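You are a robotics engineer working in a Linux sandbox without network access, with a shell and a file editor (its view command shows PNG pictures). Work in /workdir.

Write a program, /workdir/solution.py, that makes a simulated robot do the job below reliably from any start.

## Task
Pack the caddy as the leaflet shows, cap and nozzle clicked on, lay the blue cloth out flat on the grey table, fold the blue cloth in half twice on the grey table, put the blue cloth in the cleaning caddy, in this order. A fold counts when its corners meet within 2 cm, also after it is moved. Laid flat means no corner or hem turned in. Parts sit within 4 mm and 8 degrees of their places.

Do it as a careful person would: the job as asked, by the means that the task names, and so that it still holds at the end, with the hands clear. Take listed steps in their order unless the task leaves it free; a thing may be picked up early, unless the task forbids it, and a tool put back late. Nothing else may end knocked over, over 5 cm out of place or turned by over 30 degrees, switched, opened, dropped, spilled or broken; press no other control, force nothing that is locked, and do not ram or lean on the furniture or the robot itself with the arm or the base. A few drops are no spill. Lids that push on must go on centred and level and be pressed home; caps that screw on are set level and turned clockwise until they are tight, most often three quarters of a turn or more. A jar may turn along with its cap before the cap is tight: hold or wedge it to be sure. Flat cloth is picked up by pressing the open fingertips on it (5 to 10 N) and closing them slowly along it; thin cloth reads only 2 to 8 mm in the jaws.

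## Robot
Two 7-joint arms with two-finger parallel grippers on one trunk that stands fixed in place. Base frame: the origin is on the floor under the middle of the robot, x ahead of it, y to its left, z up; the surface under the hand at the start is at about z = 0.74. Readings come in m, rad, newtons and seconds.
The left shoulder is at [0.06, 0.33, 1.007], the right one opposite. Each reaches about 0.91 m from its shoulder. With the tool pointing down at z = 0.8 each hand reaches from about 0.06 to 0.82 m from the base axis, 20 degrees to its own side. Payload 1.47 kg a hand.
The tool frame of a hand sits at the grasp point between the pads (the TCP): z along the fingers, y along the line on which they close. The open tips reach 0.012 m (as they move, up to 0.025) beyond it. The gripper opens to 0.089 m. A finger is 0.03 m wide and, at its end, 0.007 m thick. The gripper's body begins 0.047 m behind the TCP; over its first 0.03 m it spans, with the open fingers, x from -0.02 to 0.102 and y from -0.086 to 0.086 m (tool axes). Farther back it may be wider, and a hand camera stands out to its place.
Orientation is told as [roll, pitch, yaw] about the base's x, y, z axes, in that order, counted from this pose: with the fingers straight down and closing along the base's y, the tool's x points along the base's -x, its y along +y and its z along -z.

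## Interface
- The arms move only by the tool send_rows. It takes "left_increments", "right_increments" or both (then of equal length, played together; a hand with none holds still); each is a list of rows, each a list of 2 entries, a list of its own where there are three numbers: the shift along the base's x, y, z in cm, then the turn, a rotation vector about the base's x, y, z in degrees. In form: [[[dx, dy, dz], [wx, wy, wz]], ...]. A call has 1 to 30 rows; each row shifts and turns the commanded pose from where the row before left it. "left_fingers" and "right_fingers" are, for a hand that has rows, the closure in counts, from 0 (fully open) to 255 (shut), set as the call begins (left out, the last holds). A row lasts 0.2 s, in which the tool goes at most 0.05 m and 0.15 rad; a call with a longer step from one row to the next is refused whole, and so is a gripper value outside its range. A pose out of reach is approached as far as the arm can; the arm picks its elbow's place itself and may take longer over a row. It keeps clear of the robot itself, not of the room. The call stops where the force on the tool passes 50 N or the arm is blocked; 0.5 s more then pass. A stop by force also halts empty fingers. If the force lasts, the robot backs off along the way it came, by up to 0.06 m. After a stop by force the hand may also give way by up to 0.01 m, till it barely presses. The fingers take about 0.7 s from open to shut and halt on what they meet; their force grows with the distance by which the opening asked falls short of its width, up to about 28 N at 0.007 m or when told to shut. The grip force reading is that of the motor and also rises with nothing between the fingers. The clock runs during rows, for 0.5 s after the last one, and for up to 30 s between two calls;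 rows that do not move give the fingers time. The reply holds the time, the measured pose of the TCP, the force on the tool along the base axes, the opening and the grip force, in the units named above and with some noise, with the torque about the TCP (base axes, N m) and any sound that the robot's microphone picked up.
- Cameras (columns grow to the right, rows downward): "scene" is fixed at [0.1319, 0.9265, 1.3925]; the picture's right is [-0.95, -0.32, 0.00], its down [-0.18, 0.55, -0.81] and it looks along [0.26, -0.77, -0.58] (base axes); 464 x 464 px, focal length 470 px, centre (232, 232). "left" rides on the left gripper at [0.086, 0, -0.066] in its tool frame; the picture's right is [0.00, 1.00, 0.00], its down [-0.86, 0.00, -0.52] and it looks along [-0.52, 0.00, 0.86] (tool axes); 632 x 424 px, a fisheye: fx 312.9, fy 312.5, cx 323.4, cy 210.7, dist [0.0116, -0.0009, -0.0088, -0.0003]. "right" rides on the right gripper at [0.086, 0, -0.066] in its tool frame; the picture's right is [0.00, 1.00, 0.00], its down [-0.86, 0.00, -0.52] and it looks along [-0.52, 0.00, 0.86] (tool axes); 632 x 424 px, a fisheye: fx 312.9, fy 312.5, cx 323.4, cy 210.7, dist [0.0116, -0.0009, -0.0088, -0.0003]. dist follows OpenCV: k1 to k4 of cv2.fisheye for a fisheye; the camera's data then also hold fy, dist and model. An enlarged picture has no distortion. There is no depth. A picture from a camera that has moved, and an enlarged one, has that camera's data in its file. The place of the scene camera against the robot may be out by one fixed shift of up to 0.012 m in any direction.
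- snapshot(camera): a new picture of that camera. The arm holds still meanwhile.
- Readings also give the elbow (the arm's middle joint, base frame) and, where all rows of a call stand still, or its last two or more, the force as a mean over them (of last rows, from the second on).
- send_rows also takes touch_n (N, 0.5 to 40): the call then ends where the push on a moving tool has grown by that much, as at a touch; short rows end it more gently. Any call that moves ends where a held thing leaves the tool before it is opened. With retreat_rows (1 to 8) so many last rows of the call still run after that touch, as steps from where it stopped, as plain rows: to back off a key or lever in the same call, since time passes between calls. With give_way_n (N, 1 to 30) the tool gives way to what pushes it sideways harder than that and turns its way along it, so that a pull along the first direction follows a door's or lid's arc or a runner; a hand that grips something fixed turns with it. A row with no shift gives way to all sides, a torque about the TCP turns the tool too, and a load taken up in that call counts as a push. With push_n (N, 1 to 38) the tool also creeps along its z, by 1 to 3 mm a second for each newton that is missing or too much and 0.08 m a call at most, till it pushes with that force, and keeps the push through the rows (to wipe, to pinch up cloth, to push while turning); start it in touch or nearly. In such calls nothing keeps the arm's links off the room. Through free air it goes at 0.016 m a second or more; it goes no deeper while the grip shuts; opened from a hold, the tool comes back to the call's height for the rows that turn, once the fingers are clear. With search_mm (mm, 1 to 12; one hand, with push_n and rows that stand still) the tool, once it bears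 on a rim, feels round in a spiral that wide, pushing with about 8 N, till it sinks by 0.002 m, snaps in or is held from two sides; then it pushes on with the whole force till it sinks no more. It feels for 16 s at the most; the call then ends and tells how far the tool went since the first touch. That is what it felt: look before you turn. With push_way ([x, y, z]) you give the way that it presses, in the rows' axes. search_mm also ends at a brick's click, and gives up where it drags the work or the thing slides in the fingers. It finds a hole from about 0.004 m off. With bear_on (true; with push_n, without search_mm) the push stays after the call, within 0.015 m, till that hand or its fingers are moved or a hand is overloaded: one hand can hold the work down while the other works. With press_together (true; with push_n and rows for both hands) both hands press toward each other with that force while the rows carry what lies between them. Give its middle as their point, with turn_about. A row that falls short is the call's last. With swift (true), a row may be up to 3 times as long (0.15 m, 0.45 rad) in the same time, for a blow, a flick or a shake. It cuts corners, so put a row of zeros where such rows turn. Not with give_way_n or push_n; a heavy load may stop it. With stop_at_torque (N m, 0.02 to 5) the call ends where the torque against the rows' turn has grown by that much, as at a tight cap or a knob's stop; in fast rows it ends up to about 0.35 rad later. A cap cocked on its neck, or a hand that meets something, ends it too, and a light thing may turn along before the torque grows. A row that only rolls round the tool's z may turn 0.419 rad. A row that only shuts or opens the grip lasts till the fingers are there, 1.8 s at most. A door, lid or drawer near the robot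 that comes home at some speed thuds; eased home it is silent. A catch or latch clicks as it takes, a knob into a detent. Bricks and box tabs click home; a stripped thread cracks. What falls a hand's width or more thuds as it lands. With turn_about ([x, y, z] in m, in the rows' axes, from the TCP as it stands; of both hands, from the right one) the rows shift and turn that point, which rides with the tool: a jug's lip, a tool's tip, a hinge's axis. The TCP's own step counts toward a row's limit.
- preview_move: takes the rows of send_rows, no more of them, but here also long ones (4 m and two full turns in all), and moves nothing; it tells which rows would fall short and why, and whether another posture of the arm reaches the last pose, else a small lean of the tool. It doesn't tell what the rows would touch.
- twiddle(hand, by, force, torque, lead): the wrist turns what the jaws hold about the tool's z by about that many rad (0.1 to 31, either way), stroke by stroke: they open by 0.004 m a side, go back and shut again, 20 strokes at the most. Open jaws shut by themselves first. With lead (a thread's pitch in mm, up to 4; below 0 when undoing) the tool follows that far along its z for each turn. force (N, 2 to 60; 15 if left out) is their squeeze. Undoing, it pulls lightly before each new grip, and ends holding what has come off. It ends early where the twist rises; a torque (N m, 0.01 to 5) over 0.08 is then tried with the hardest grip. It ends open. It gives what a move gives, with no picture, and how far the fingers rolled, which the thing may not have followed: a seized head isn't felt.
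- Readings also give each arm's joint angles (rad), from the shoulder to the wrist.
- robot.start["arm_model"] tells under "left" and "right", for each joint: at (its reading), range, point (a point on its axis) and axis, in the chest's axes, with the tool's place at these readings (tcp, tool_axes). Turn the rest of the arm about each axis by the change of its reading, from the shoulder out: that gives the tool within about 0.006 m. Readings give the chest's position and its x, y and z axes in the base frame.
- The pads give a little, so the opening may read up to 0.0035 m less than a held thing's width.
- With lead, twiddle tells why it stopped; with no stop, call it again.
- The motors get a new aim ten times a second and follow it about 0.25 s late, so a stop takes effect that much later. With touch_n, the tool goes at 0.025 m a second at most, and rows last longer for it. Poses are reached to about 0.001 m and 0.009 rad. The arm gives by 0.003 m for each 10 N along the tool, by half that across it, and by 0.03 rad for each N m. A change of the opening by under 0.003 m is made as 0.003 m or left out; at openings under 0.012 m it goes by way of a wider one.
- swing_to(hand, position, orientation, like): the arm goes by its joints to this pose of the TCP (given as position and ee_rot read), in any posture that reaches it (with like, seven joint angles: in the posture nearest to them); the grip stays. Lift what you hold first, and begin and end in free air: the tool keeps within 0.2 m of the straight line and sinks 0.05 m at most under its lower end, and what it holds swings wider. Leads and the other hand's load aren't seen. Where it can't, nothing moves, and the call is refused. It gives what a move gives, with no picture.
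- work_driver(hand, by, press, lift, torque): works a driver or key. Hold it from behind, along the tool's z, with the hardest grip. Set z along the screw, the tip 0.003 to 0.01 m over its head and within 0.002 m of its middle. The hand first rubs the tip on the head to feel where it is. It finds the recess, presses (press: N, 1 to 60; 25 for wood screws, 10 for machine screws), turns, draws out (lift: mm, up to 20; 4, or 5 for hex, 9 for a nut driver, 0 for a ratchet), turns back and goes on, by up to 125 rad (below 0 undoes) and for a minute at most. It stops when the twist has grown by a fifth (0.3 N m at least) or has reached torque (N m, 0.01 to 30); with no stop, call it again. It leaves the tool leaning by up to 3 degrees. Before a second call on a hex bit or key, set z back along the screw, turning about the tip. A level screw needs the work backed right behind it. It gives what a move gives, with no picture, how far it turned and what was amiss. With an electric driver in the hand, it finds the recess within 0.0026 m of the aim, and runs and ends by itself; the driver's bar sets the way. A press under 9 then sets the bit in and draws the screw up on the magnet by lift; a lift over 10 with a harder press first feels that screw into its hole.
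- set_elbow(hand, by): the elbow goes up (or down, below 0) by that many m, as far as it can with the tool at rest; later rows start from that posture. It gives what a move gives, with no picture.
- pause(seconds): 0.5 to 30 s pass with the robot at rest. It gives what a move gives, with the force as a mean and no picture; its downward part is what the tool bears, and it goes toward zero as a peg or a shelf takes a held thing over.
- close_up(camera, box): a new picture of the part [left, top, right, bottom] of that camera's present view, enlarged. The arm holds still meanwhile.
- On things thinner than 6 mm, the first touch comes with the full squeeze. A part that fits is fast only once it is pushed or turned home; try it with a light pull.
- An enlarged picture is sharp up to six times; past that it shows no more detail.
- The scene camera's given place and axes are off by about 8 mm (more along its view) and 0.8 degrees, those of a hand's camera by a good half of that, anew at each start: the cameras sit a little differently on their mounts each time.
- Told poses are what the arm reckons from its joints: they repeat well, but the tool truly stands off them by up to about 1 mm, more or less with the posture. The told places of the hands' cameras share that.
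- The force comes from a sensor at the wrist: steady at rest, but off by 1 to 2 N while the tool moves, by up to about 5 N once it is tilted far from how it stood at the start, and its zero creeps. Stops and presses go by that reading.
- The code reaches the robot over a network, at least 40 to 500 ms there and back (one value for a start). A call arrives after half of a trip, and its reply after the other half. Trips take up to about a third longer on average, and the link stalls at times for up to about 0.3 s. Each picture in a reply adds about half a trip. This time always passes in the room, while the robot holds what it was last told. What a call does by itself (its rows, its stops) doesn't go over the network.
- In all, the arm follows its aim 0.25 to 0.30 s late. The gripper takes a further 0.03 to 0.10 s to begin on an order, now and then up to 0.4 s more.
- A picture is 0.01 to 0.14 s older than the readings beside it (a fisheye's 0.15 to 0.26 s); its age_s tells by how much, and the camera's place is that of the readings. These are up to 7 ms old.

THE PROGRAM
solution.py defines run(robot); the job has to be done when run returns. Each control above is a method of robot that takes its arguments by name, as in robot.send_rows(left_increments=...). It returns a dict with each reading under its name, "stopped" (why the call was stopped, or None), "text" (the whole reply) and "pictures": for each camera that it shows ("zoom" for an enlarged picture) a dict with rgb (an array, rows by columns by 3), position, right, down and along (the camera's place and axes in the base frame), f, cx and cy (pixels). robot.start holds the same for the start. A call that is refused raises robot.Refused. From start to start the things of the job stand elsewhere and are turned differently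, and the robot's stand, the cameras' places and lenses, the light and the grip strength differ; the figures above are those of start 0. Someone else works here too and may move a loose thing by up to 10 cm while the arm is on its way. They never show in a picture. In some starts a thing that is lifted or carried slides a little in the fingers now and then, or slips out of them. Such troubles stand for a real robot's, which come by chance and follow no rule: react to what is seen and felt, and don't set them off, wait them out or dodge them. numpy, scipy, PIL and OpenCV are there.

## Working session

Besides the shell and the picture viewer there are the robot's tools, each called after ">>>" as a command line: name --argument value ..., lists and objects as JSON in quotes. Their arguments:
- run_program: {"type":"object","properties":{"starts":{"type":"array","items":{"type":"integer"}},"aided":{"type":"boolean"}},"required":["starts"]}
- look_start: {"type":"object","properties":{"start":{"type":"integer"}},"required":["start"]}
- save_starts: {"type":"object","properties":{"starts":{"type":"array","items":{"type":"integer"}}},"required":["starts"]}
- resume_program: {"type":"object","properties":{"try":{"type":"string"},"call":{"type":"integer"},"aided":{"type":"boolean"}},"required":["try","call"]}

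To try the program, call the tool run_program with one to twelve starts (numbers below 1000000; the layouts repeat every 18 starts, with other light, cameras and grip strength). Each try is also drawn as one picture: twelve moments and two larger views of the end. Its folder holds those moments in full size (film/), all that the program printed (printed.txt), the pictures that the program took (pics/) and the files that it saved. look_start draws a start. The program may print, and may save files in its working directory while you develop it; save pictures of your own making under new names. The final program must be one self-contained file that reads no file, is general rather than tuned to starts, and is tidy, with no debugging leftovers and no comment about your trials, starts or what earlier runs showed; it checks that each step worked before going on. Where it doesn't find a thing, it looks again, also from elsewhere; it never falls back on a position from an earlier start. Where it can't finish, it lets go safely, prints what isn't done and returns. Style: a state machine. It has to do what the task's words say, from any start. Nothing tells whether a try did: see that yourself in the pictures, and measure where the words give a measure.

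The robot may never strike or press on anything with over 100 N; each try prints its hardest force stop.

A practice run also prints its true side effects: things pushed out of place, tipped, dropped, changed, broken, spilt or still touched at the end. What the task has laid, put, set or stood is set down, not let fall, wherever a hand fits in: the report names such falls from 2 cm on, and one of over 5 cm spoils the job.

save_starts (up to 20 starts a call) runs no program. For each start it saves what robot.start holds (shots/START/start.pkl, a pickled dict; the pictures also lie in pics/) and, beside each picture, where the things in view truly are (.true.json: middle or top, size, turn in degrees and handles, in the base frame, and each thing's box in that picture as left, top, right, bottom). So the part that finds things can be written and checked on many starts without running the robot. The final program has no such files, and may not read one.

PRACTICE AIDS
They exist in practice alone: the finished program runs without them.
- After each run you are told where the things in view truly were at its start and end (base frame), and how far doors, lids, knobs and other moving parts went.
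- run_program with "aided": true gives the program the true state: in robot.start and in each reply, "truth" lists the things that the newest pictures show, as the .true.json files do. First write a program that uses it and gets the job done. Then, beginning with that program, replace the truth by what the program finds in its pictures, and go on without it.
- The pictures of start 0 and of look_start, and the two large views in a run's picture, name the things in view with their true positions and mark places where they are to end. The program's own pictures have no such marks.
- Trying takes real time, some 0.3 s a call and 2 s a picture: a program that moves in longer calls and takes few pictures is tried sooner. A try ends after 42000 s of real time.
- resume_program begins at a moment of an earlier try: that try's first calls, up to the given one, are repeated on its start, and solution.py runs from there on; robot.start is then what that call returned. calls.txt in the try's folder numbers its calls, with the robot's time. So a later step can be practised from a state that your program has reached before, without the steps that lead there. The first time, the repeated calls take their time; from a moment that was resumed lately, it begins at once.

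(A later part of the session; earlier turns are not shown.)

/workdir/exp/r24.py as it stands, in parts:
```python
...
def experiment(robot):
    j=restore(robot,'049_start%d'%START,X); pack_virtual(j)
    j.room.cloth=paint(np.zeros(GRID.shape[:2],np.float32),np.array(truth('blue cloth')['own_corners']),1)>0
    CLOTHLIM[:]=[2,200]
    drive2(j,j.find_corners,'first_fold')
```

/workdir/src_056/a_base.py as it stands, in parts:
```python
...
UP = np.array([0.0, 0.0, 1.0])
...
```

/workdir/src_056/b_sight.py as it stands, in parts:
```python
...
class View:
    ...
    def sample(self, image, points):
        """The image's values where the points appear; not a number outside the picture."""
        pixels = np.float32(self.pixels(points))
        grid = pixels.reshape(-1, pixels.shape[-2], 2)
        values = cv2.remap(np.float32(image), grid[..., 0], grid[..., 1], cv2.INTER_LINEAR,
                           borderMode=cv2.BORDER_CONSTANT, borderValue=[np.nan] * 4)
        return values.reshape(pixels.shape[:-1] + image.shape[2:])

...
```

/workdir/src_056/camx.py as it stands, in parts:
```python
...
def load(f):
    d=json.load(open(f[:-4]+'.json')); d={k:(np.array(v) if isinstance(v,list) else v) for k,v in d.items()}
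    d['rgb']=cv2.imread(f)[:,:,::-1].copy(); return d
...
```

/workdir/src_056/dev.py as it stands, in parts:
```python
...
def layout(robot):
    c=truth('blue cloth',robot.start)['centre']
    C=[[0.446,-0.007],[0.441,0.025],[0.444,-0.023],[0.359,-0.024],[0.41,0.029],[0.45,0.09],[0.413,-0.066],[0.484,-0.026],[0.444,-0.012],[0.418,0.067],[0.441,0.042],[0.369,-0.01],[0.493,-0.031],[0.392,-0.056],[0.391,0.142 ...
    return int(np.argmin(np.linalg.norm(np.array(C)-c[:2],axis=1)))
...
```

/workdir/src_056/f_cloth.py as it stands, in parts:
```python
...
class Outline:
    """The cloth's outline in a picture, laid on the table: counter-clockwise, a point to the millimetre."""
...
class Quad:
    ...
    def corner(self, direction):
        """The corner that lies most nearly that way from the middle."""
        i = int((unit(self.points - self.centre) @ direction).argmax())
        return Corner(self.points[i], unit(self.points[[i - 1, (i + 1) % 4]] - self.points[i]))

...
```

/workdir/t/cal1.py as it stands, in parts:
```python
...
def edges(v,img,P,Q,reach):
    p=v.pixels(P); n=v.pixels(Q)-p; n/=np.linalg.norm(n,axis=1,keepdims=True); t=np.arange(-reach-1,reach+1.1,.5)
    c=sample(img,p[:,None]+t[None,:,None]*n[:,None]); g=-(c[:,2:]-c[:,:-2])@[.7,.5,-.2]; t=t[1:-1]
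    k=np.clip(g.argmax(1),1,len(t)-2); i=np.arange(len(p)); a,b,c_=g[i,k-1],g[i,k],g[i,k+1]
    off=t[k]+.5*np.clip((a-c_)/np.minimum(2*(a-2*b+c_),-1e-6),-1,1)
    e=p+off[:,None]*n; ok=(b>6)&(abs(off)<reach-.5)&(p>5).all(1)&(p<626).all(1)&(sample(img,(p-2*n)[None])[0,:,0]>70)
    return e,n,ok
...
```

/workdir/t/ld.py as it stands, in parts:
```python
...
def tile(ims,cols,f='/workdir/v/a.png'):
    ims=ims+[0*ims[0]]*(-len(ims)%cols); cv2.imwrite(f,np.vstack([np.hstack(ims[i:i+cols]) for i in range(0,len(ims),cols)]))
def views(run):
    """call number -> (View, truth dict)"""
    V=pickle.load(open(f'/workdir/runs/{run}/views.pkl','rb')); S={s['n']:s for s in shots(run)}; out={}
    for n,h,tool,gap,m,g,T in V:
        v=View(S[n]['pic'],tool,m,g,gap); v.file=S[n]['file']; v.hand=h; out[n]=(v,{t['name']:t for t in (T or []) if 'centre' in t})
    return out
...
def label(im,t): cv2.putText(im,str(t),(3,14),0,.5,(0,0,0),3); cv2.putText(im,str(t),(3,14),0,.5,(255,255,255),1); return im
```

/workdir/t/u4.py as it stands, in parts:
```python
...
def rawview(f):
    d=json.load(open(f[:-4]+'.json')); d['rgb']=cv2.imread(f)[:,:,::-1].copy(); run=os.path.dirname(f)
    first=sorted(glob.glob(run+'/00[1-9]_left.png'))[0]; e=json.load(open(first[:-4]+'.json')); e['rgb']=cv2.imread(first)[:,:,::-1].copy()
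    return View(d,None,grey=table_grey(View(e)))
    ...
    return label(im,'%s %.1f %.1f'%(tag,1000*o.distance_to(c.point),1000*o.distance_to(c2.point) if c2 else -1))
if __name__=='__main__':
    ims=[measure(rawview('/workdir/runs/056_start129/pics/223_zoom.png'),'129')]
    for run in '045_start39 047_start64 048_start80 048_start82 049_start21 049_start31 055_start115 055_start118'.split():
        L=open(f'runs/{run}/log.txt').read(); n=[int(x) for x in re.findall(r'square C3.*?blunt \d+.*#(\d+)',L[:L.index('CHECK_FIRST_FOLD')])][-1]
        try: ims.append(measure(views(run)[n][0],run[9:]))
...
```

View /workdir/v/a.png

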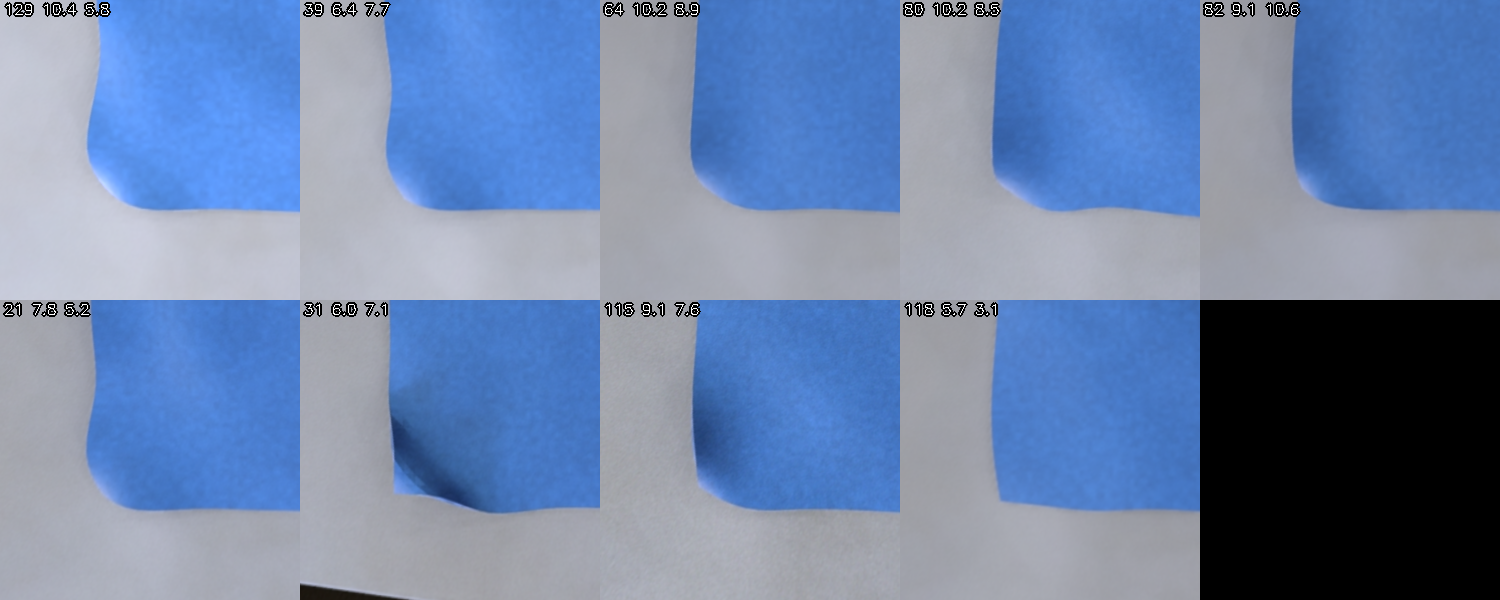

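```bash
cd /workdir && python3 - <<'EOF'
import cv2,numpy as np
P='runs/056_start129/pics/'
def crop(f,cx,cy,h):
    im=cv2.imread(P+f); im=cv2.copyMakeBorder(im,200,200,200,200,0)[cy+200-h:cy+200+h,cx+200-h:cx+200+h]; im=cv2.resize(im,(400,400),interpolation=cv2.INTER_CUBIC)
    return np.uint8(np.clip((im.astype(float)-20)*1.4,0,255))
cv2.imwrite('v/m.png',np.hstack([crop('228_zoom.png',340,540,70),crop('239_zoom.png',230,460,130),crop('252_zoom.png',160,320,110),crop('254_zoom.png',170,230,70)]))
EOF
```

```text
(no output)
```

View /workdir/v/m.png

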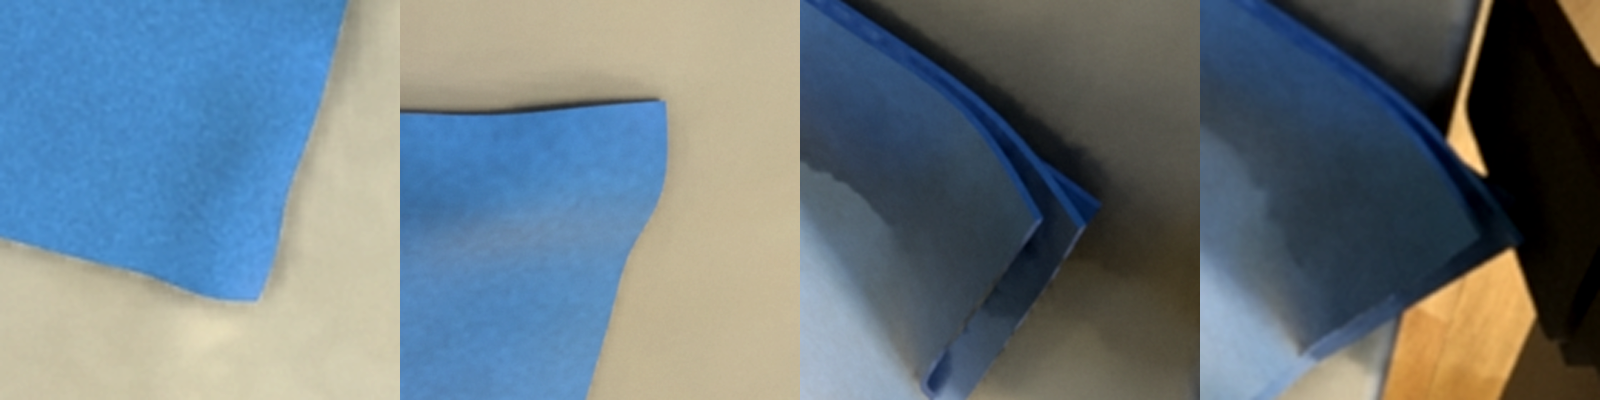

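```bash
cd /workdir && cat > t/u5.py <<'EOF'
exec(open('/workdir/t/u4.py').read().split("if __name__")[0])
def ortho(v,c,tag,half=.045):
    g=np.linspace(-half,half,220); G=c.point+g[None,:,None]*c.edges[0]+g[:,None,None]*np.cross(UP,c.edges[0])+.025*(c.edges.sum(0))
    a=np.nan_to_num(v.sample(v.rgb,G)); b=a[...,2]; m=np.median(b[(a[...,2]>1.3*a[...,0])]); im=np.uint8(np.clip(128+400*(b/m-1),0,255))*(a[...,2]>1.3*a[...,0])
    return label(cv2.cvtColor(np.uint8(im),cv2.COLOR_GRAY2BGR),tag)
def near_corner(v,raw=False):
    q=Outline(v).quad; return q.corner(np.array([-1,-1.,0]))
A=[];B=[]
v=rawview('/workdir/runs/056_start129/pics/228_zoom.png'); c=near_corner(v); A.append(ortho(v,c,'129')); B.append(ortho(rawview('/workdir/runs/056_start129/pics/239_zoom.png'),c,'129'))
for run in '045_start39 047_start64 048_start80 048_start82 049_start21 049_start31 055_start115 055_start113'.split():
    L=open(f'runs/{run}/log.txt').read(); i=L.index('CHECK_FIRST_FOLD'); n=int(re.search(r'quad .*#(\d+)',L[i:])[1])-1; m=int(re.search(r'square .*#(\d+)',L[i:])[1])
    V=views(run); c=near_corner(V[n][0]); A.append(ortho(V[n][0],c,run[9:])); B.append(ortho(V[m][0],c,run[9:]))
    print(run,(1000*(np.array(V[m][1]['blue cloth']['own_corners'])[[0,3]]-c.point)).round().tolist())
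tile(A+B,9)
EOF
python3 t/u5.py
```

```text
045_start39 [[1.0, -2.0, -1.0], [5.0, 0.0, -1.0]]
047_start64 [[2.0, -2.0, -1.0], [8.0, -2.0, -1.0]]
048_start80 [[1.0, -4.0, -0.0], [6.0, -3.0, -1.0]]
048_start82 [[-2.0, -2.0, 2.0], [3.0, -2.0, -1.0]]
049_start21 [[-1.0, -2.0, -0.0], [2.0, 1.0, -1.0]]
049_start31 [[3.0, -0.0, 13.0], [14.0, 3.0, 5.0]]
055_start115 [[0.0, -6.0, 2.0], [7.0, -3.0, -1.0]]
055_start113 [[-1.0, -4.0, -0.0], [9.0, -4.0, -1.0]]
```

View /workdir/v/a.png

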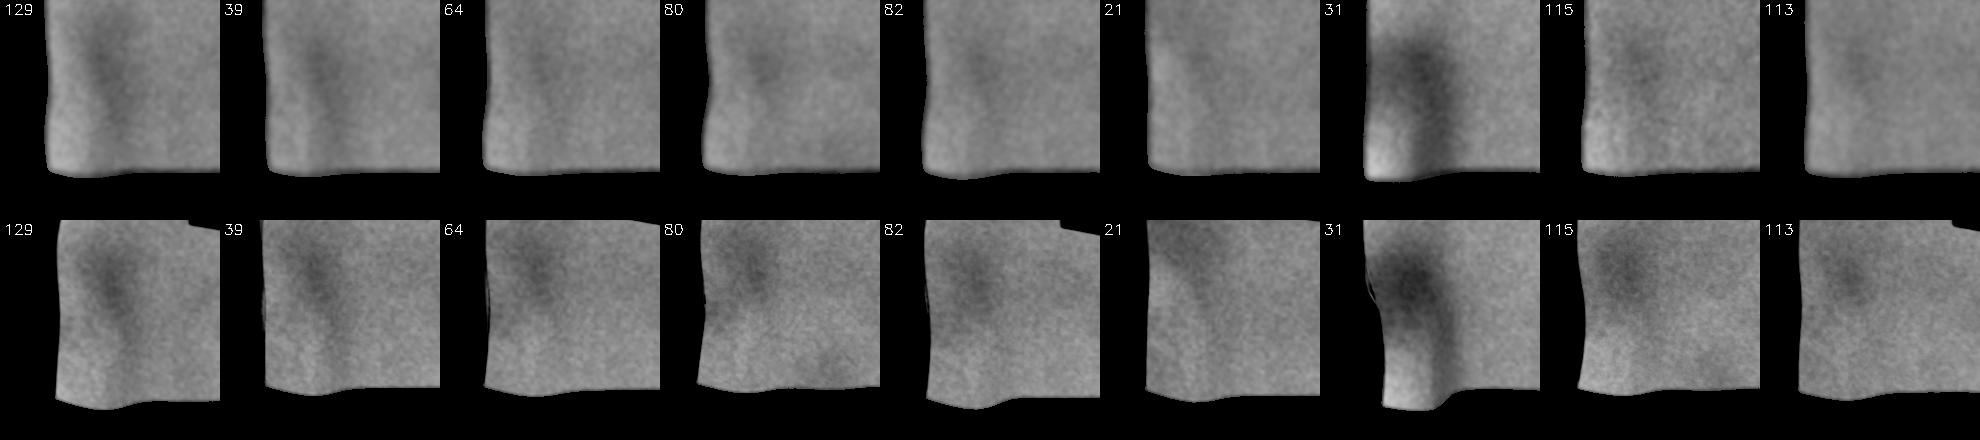

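```bash
cd /workdir && cat > t/u6.py <<'EOF'
import glob,re,pickle,numpy as np
rows=[]
for f in sorted(glob.glob('runs/04[5-9]*/log.txt')+glob.glob('runs/05*/log.txt')):
    T=open(f).read()
    try: calls={c[0]:c[3] for c in pickle.load(open(f[:-7]+'calls.pkl','rb'))}
    except Exception: continue
    for m in re.finditer(r'#(\d+) t=\d+ real=\d+ CLOSE_SECOND_FOLD(.*)',T):
        n=int(m[1]); e=re.search(r'CHECK_SECOND_FOLD(.*)',T[m.end():])
        if not e: continue
        s=re.search(r'xy (\d+) 3d (\d+) (\[\[.*?\]\])',e[1])
        g=[1000*calls[k]['right_finger_gap'] for k in (n,n+1,n+3) if 'right_finger_gap' in calls[k]]
        C=np.array(calls[n+1].get('truth') and [t for t in calls[n+2]['truth'] if t['name']=='blue cloth' and 'own_corners' in t][0]['own_corners'])
        p=np.array(calls[n+1]['right_position']); d=np.sort(np.linalg.norm(C-p,axis=1))[:2]*1000
        rows.append((int(s[1]) if s else 999,f[5:-8],np.round(g,1),'%.1f'%(1000*calls[n]['left_finger_gap']),d.round(),s[3] if s else ''))
for r in sorted(rows,key=lambda r:-r[0])[:24]: print(*r)
print(len(rows)); print(np.sort([r[2][0] for r in rows if r[0]<17]))
EOF
python3 t/u6.py
```

```text
999 048_start75 [10.9 10.9 10.9] 12.2 [ 33. 129.] 
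42 048_start78 [10.7 10.7 10.7] 5.2 [34. 34.] [[-6, 1, 0], [-3, 4, 2], [-4, -22, 3], [12, 18, 23]]
28 055_start122 [3.8 3.5 3.5] 6.1 [13. 25.] [[-4, -4, 0], [-5, -2, 1], [-9, 7, 7], [18, -2, 15]]
26 047_start68 [13.3 13.3 13.3] 8.1 [12. 39.] [[-8, 1, 2], [-5, -1, 6], [18, -1, 20], [-4, 0, 0]]
24 049_start29 [5.3 4.5 4.5] 12.9 [ 7. 27.] [[2, 1, 25], [0, -1, 0], [-10, -9, 1], [7, 8, 17]]
23 045_start40 [4.8 3.2 3.2] 7.1 [22. 26.] [[-5, -6, 0], [0, 3, 2], [-7, -6, 5], [13, 8, 23]]
21 048_start89 [8.3 8.3 8.3] 7.3 [17. 33.] [[2, -5, 0], [-2, -4, 3], [1, -6, 9], [-1, 15, 0]]
16 047_start58 [8.4 8.4 8.4] 7.6 [18. 31.] [[-6, 5, 2], [-3, -3, 7], [6, -6, 18], [3, 6, 0]]
16 055_start118 [13.2 13.2 13.2] 7.7 [12. 37.] [[-1, -5, 1], [-8, 5, 4], [3, 4, 19], [6, -4, 0]]
14 045_start47 [2. 2. 2.] 8.6 [ 12. 108.] [[-5, -8, 1], [1, 6, 3], [0, 5, 5], [4, -2, 0]]
14 045_start50 [4.8 4.  4. ] 8.0 [10. 28.] [[-4, -4, 2], [1, 7, 10], [3, 4, 20], [1, -7, 0]]
14 047_start67 [7.7 7.1 7.1] 6.5 [25. 33.] [[-4, 3, 3], [2, -2, 14], [5, -6, 13], [-4, 5, 0]]
14 048_start72 [1.5 1.5 1.5] 7.0 [ 10. 113.] [[-4, -7, 2], [1, 5, 4], [2, 6, 5], [2, -3, 0]]
14 055_start120 [8.2 7.  7. ] 8.6 [23. 30.] [[2, -4, 2], [-3, 2, 7], [-5, 6, 10], [6, -4, 0]]
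13 045_start51 [7.2 6.8 6.8] 8.4 [21. 29.] [[-2, -7, 1], [-2, 6, 9], [-1, 6, 14], [4, -3, 0]]
13 047_start54 [6.8 3.  3. ] 7.2 [ 9. 29.] [[-1, -3, 1], [-5, 4, 5], [-3, -3, 16], [8, 2, 0]]
13 047_start59 [7.6 7.6 7.6] 7.6 [24. 33.] [[-3, 4, 1], [-3, -4, 12], [2, -7, 11], [4, 6, 0]]
13 049_start31 [7.2 7.2 7.2] 8.0 [27. 29.] [[1, 0, 3], [-6, 0, 14], [-3, 1, 15], [7, -2, 0]]
13 049_start39 [7.1 6.4 6.4] 6.9 [22. 31.] [[-4, 2, 8], [-4, 1, 18], [0, -4, 19], [9, 0, 0]]
13 055_start112 [5.6 3.3 3.3] 8.1 [10. 28.] [[5, -5, 15], [2, 1, 0], [-5, 4, 0], [-1, 2, 12]]
13 055_start119 [6.  3.2 3.2] 7.1 [11. 30.] [[-2, 0, 1], [-6, 4, 5], [0, -6, 14], [7, 3, 0]]
12 045_start36 [6.  3.6 3.6] 8.1 [10. 11.] [[-7, -5, 1], [2, 4, 6], [4, 2, 7], [2, 0, 0]]
12 047_start55 [6.5 6.1 6.1] 7.6 [22. 31.] [[-5, 5, 2], [0, -2, 9], [2, -6, 11], [3, 4, 0]]
12 047_start64 [9.6 9.  9. ] 7.0 [15. 31.] [[-3, 4, 2], [-3, -3, 6], [2, -7, 8], [4, 5, 0]]
56
[ 1.5  2.   4.5  4.8  5.2  5.6  5.9  6.   6.   6.   6.1  6.3  6.4  6.4
  6.5  6.5  6.5  6.7  6.7  6.7  6.8  7.1  7.1  7.2  7.2  7.3  7.3  7.4
  7.4  7.6  7.6  7.7  7.7  7.8  7.9  8.   8.   8.2  8.4  8.4  8.4  8.7
  9.6 10.3 11.7 11.8 12.7 13.2 13.6]
```

```bash
cd /workdir && sed -n 1,279p src/a_base.py | sed -n 20,279p; cat t/ed.py; cat src/i_run.py
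```

```text
TOOL_DOWN = np.diag([-1.0, 1.0, -1.0])
FULL_GAP = 0.0887
BOTH_OPEN = dict.fromkeys(HANDS, FULL_GAP)
TABLE, BOARD_TOP, CADDY_TOP, HOLE_FLOOR = 0.74, 0.758, 0.769, 0.745
NEAR_EDGE, FAR_EDGE = 0.2, 0.78


# ---------------------------------------------------------------- geometry

def unit(v):
    v = np.asarray(v, float)
    return v / np.maximum(np.linalg.norm(v, axis=-1, keepdims=True), 1e-12)


def turn(rotvec):
    return cv2.Rodrigues(np.asarray(rotvec, float))[0]


def rotvec(matrix):
    return Rotation.from_matrix(matrix).as_rotvec()


def angle(a, b):
    return float(np.arccos(np.clip(unit(a) @ unit(b), -1.0, 1.0)))


def heading(azimuth):
    return np.array([np.cos(azimuth), np.sin(azimuth), 0.0])


def azimuth_of(v):
    return float(np.arctan2(v[1], v[0]))


def at_height(point, z):
    return np.array([point[0], point[1], z])


def tool_axes(camera_side, lean=0.0):
    """Fingers down with the camera towards that azimuth; a positive lean lifts the camera."""
    x = heading(camera_side)
    return np.column_stack([x, np.cross(-UP, x), -UP]) @ turn([0.0, lean, 0.0])


def tip_length(gap):
    """How far the fingertips reach beyond the TCP at that opening."""
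    return float(np.sqrt(0.055 ** 2 - (gap / 2 - 0.008) ** 2) - 0.0289)


def other(hand):
    return "left" if hand == "right" else "right"


# ---------------------------------------------------------------- the arms

class Arm:
    """Kinematics of one arm, from the model that the robot hands out; it works on many poses at once."""

    def __init__(self, start, hand):
        model = start["arm_model"][hand]
        chest, axes = np.array(start["chest position"]), np.array(start["chest axes"])
        self.zero = np.array(model["at"])
        self.points = np.array(model["point"]) @ axes + chest
        self.axes = unit(np.array(model["axis"]) @ axes)
        self.skews = np.cross(np.eye(3), self.axes[:, None])
        self.tcp = np.array(model["tcp"]) @ axes + chest
        self.tool = Rotation.from_matrix((np.array(model["tool_axes"]) @ axes).T).as_matrix()
        self.shoulder = self.points[0]
        self.low, self.high = np.array(model["range"]).T
        self.low[[3, 5]], self.high[5] = (0.7, -1.2), 2.7

    def forward(self, q):
        R, t = np.tile(np.eye(3), (len(q), 1, 1)), np.zeros((len(q), 3))
        points, axes = np.empty((2, len(q), 7, 3))
        for i, skew in enumerate(self.skews):
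            points[:, i], axes[:, i] = R @ self.points[i] + t, R @ self.axes[i]
            by = (q[:, i] - self.zero[i])[:, None, None]
            R = R @ (np.eye(3) + np.sin(by) * skew + (1 - np.cos(by)) * skew @ skew)
            t = points[:, i] - R @ self.points[i]
        return R @ self.tcp + t, R @ self.tool, points, axes

    def postures(self, p, R):
        """Joint angles for poses, with the elbow up and the wrist bent down; not a number where out of reach."""
        away = p - 0.25 * R[..., 2] - self.shoulder
        q = np.tile([0.0, 0.0, 0.0, 1.9, 0.0, 1.24, 0.0], (len(p), 1))
        q[:, 0] = np.arctan2(away[:, 1], away[:, 0])
        _, tool, _, axes = self.forward(q)
        across = unit(R[..., 1] - R[:, 2:, 1] * (R[..., 2] - UP) / np.minimum(R[:, 2:, 2] - 1, -0.1))
        q[:, 6] = np.arctan2((np.cross(tool[..., 1], across) * axes[:, 6]).sum(1), (tool[..., 1] * across).sum(1))
        todo = np.flatnonzero(np.linalg.norm(away, axis=1) < 0.73)
        solved = np.zeros(len(p), bool)
        for _ in range(20):
            if not len(todo):
                break
            tcp, tool, points, axes = self.forward(q[todo])
            error = np.c_[p[todo] - tcp, 0.25 * rotvec(R[todo] @ tool.transpose(0, 2, 1)), -0.05 * q[todo, 2]]
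            J = np.dstack([np.cross(axes, tcp[:, None] - points), 0.25 * axes, 0 * axes[..., :1]])
            J[:, 2, 6] = 0.05
            step = np.linalg.solve(J @ J.transpose(0, 2, 1) + 2e-4 * np.eye(7), J @ error[..., None])[..., 0]
            q[todo] += step * np.minimum(1.0, 0.6 / (np.abs(step).max(1, keepdims=True) + 1e-9))
            q[:, :6] = np.clip(q[:, :6], self.low[:6], self.high[:6])
            solved[todo] = np.abs(error[:, :6]).max(1) < 5e-4
            todo = todo[~solved[todo]]
        q[:, 6] = (q[:, 6] + np.pi) % (2 * np.pi) - np.pi
        return np.where(solved[:, None], q, np.nan)

    def posture(self, p, R):
        return self.postures(np.array([p], float), np.array([R]))[0]

    def track(self, q, path):
        """The postures that the arm passes through on rows, where it always moves its joints as little as it can."""
        postures = [q]
        for (p, R), share in product(path, (0.5, 1.0)):
            tcp, tool, points, axes = (a[0] for a in self.forward(postures[-1][None]))
            J = np.c_[np.cross(axes, tcp - points), axes]
            error = share * np.r_[p - tcp, rotvec(R @ tool.T)]
            postures.append(postures[-1] + J @ np.linalg.solve(J.T @ J + 1e-4 * np.eye(6), error))
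        return np.array(postures)

    def elbow(self, q):
        return self.forward(q[None])[2][0, 3]

    def spine(self, q):
        """Points along the arm from the shoulder to the hand."""
        joints = self.forward(np.nan_to_num(q))[2]
        links = [np.linspace(joints[:, a], joints[:, b], 6, axis=1) for a, b in ((0, 3), (3, 5), (5, 6))]
        return np.concatenate(links, 1)

    def slack(self, q):
        """Room left in the tightest joint, in rad; below zero where the pose can't be held."""
        return np.nan_to_num(np.minimum(q - self.low, self.high - q).min(-1), nan=-1.0)


class Body:
    """Moves the two arms and keeps the newest readings."""

    STEP, TURN = 0.048, 0.145

    def __init__(self, robot):
        self.robot = robot
        self.reading = robot.start
        self.arms = {hand: Arm(robot.start, hand) for hand in HANDS}

    def call(self, name, **arguments):
        reply = getattr(self.robot, name)(**arguments)
        if "left_position" in reply:
            self.reading = reply
        return reply

    def pose(self, hand):
        R = Rotation.from_euler("xyz", self.reading[hand + "_ee_rot"]).as_matrix() @ TOOL_DOWN
        return np.array(self.reading[hand + "_position"]), R

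    def at(self, hand):
        return np.array(self.reading[hand + "_position"])

    def joints(self, hand):
        return np.array(self.reading[hand + "_joint angles"])

    def gap(self, hand):
        return self.reading[hand + "_finger_gap"]

    def grips(self, hand):
        return self.reading[hand + "_grip_force"] > 12

    def force(self, hand):
        return np.array(self.reading[hand + "_force"])

    def has_bumped(self, hand):
        """Whether the last move ended against something in the room."""
        stopped = self.reading["stopped"] or ""
        return np.linalg.norm(self.force(hand)) > 12 or "force" in stopped or "outside" in stopped

    def follow(self, paths, gaps=None, **options):
        """Plays lists of poses, a row each; gaps sets the jaws' openings as it begins."""
        count = max(len(path) for path in paths.values())
        rows = {}
        for hand, path in paths.items():
            poses = [self.pose(hand)] + list(path) + [path[-1]] * (count - len(path))
            rows[hand] = [[(100 * (b[0] - a[0])).tolist(), np.degrees(rotvec(b[1] @ a[1].T)).tolist()]
                          for a, b in zip(poses, poses[1:])]
        for first in range(0, count, 30):
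            arguments = {hand + "_increments": rows[hand][first:first + 30] for hand in rows}
            for hand, gap in (gaps or {}).items():
                arguments[hand + "_fingers"] = int(np.clip(round(255 * (1 - gap / FULL_GAP)), 0, 255))
            reply = self.call("send_rows", **arguments, **options)
            if reply["stopped"]:
                break
        return reply

    def line(self, start, end, count):
        swing = rotvec(end[1] @ start[1].T)
        return [(start[0] + s * (end[0] - start[0]), turn(s * swing) @ start[1])
                for s in np.arange(1, count + 1) / count]

    def rows_needed(self, start, end, step):
        return max(1, int(np.ceil(max(np.linalg.norm(end[0] - start[0]) / step,
                                      np.linalg.norm(rotvec(end[1] @ start[1].T)) / self.TURN))))

    def through(self, routes, step=STEP):
        """Rows along straight legs through the given poses, the hands keeping pace leg by leg."""
        paths = {hand: [] for hand in routes}
        last = {hand: self.pose(hand) for hand in routes}
        for leg in range(max(len(route) for route in routes.values())):
            ends = {hand: route[min(leg, len(route) - 1)] for hand, route in routes.items()}
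            ends = {hand: (np.asarray(p, float), last[hand][1] if R is None else R) for hand, (p, R) in ends.items()}
            count = max(self.rows_needed(last[hand], ends[hand], step) for hand in routes)
            for hand in routes:
                paths[hand] += self.line(last[hand], ends[hand], count)
            last = ends
        return paths

    def rows_along(self, hand, poses, step=STEP):
        """Rows at an even pace along a chain of poses, keeping its sharp corners."""
        poses = [self.pose(hand)] + poses
        path, kept = [], poses[0]
        for pose, after in zip(poses[1:], poses[2:] + [None]):
            straight = after is not None and angle(pose[0] - kept[0], after[0] - pose[0]) < 0.5
            passed_by = straight and self.rows_needed(kept, after, step) == 1
            if not passed_by and not np.allclose(pose[0], kept[0], atol=1e-6):
                path, kept = path + self.line(kept, pose, self.rows_needed(kept, pose, step)), pose
        return path

    def move(self, hand, p, R=None, gap=None, step=STEP, **options):
        return self.follow(self.through({hand: [(p, R)]}, step), None if gap is None else {hand: gap}, **options)

    def still(self, hands, rows, gaps=None, **options):
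        return self.follow({hand: [self.pose(hand)] * rows for hand in hands}, gaps, **options)

    def way_round(self, hand, p, R, pieces=10):
        """Poses on the way to a pose that keep the joints off their stops."""
        arm, now = self.arms[hand], self.joints(hand)
        goal = arm.posture(p, R)
        if np.isnan(goal[0]):
            return self.line(self.pose(hand), (p, R), pieces)
        shares = np.arange(pieces + 1)[:, None] / pieces
        places, turns, _, _ = arm.forward(now + shares * (goal - now))
        places[:, 2] = self.at(hand)[2] + shares[:, 0] * (p[2] - self.at(hand)[2])
        return list(zip(places[1:-1], turns[1:-1])) + [(p, R)]

    def keeps_posture(self, hand, path):
        """Whether those rows leave the elbow up and the joints off their stops."""
        arm = self.arms[hand]
        passed, usual = arm.track(self.joints(hand), path), arm.posture(*path[-1])
        return np.isnan(usual[0]) or (np.abs(passed[4:, [0, 6]]).max(initial=0) < arm.high[0] - 0.02
                                      and arm.slack(passed[-1]) > min(0.15, arm.slack(usual) - 0.08)
                                      and arm.elbow(passed[-1])[2] > arm.elbow(usual)[2] - 0.1)

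    def swing(self, hand, p, R):
        """Goes by the joints into the usual posture for a pose, and tells whether the robot would."""
        like, orientation = self.arms[hand].posture(p, R), Rotation.from_matrix(R @ TOOL_DOWN).as_euler("xyz")
        arguments = {"position": np.asarray(p).tolist(), "orientation": orientation.tolist(), "like": like.tolist()}
        try:
            return not np.isnan(like[0]) and not self.call("swing_to", hand=hand, **arguments)["stopped"]
        except self.robot.Refused:
            return False

    def is_at(self, hand, p, R, within=0.003):
        now, turned = self.pose(hand)
        return np.linalg.norm(now - p) < within and np.linalg.norm(rotvec(R @ turned.T)) < 12 * within
def sub(f,a,b,n=1):
    s=open(f).read(); assert s.count(a)>=1,(f,a); open(f,'w').write(s.replace(a,b) if n==0 else s.replace(a,b,n))
def func(f,name,new):
    """replace a def (method or function) by new text"""
    import re
    s=open(f).read(); m=re.search(r'^( *)def %s\('%name,s,re.M); assert m,(f,name); ind=len(m.group(1)); lines=s[m.start():].split('\n'); k=1
    while k<len(lines) and (not lines[k].strip() or len(lines[k])-len(lines[k].lstrip())>ind): k+=1
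    while not lines[k-1].strip(): k-=1
    open(f,'w').write(s[:m.start()]+new.strip('\n')+'\n'+'\n'.join(lines[k:]))
A,B,C,D,E,F,G,H=['/workdir/src/'+n+'.py' for n in('a_base','b_sight','c_parts','d_room','e_plan','f_cloth','g_pack','h_fold')]


def run(robot):
    job = Folder(robot)
    state = job.look_round
    try:
        while state is not None:
            state = state()
    except (GiveUp, robot.Refused) as reason:
        job.let_everything_go()
        print(f"Stopped: {reason}. Not done: {'; '.join(STEPS[job.steps_done:])}.")
```

```bash
cd /workdir && ls && wc -l src/*.py && cat mkf.sh mkp.sh
```

```text
__pycache__
exp
lc.sh
lg.sh
mk.sh
mkf.sh
mkp.sh
mkx.sh
mont.py
pics
runs
s2.sh
s3.sh
shots
solution.py
src
src_045
src_047
src_048
src_049
src_051
src_052
src_056
src_0800
src_1130
src_1600
start0
summ.sh
t
tab.py
v
   279 src/a_base.py
   225 src/b_sight.py
   444 src/c_parts.py
    14 src/camx.py
   141 src/d_room.py
    40 src/dev.py
    51 src/dev2.py
   183 src/e_plan.py
   430 src/f_cloth.py
   547 src/g_pack.py
   497 src/h_fold.py
    11 src/i_run.py
    57 src/xlib.py
  2919 total
#!/bin/bash
cd /workdir; cat src/a_base.py src/b_sight.py src/c_parts.py src/d_room.py src/e_plan.py src/f_cloth.py src/g_pack.py src/h_fold.py src/i_run.py > solution.py; python3 -m py_compile solution.py
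#!/bin/bash
cd /workdir; cat src/a_base.py src/b_*.py src/c_parts.py src/d_room.py src/e_*.py src/f_*.py src/g_*.py src/h_*.py src/i_run.py src/dev.py src/dev2.py "$@" 2>/dev/null > solution.py; python3 -m py_compile solution.py
```

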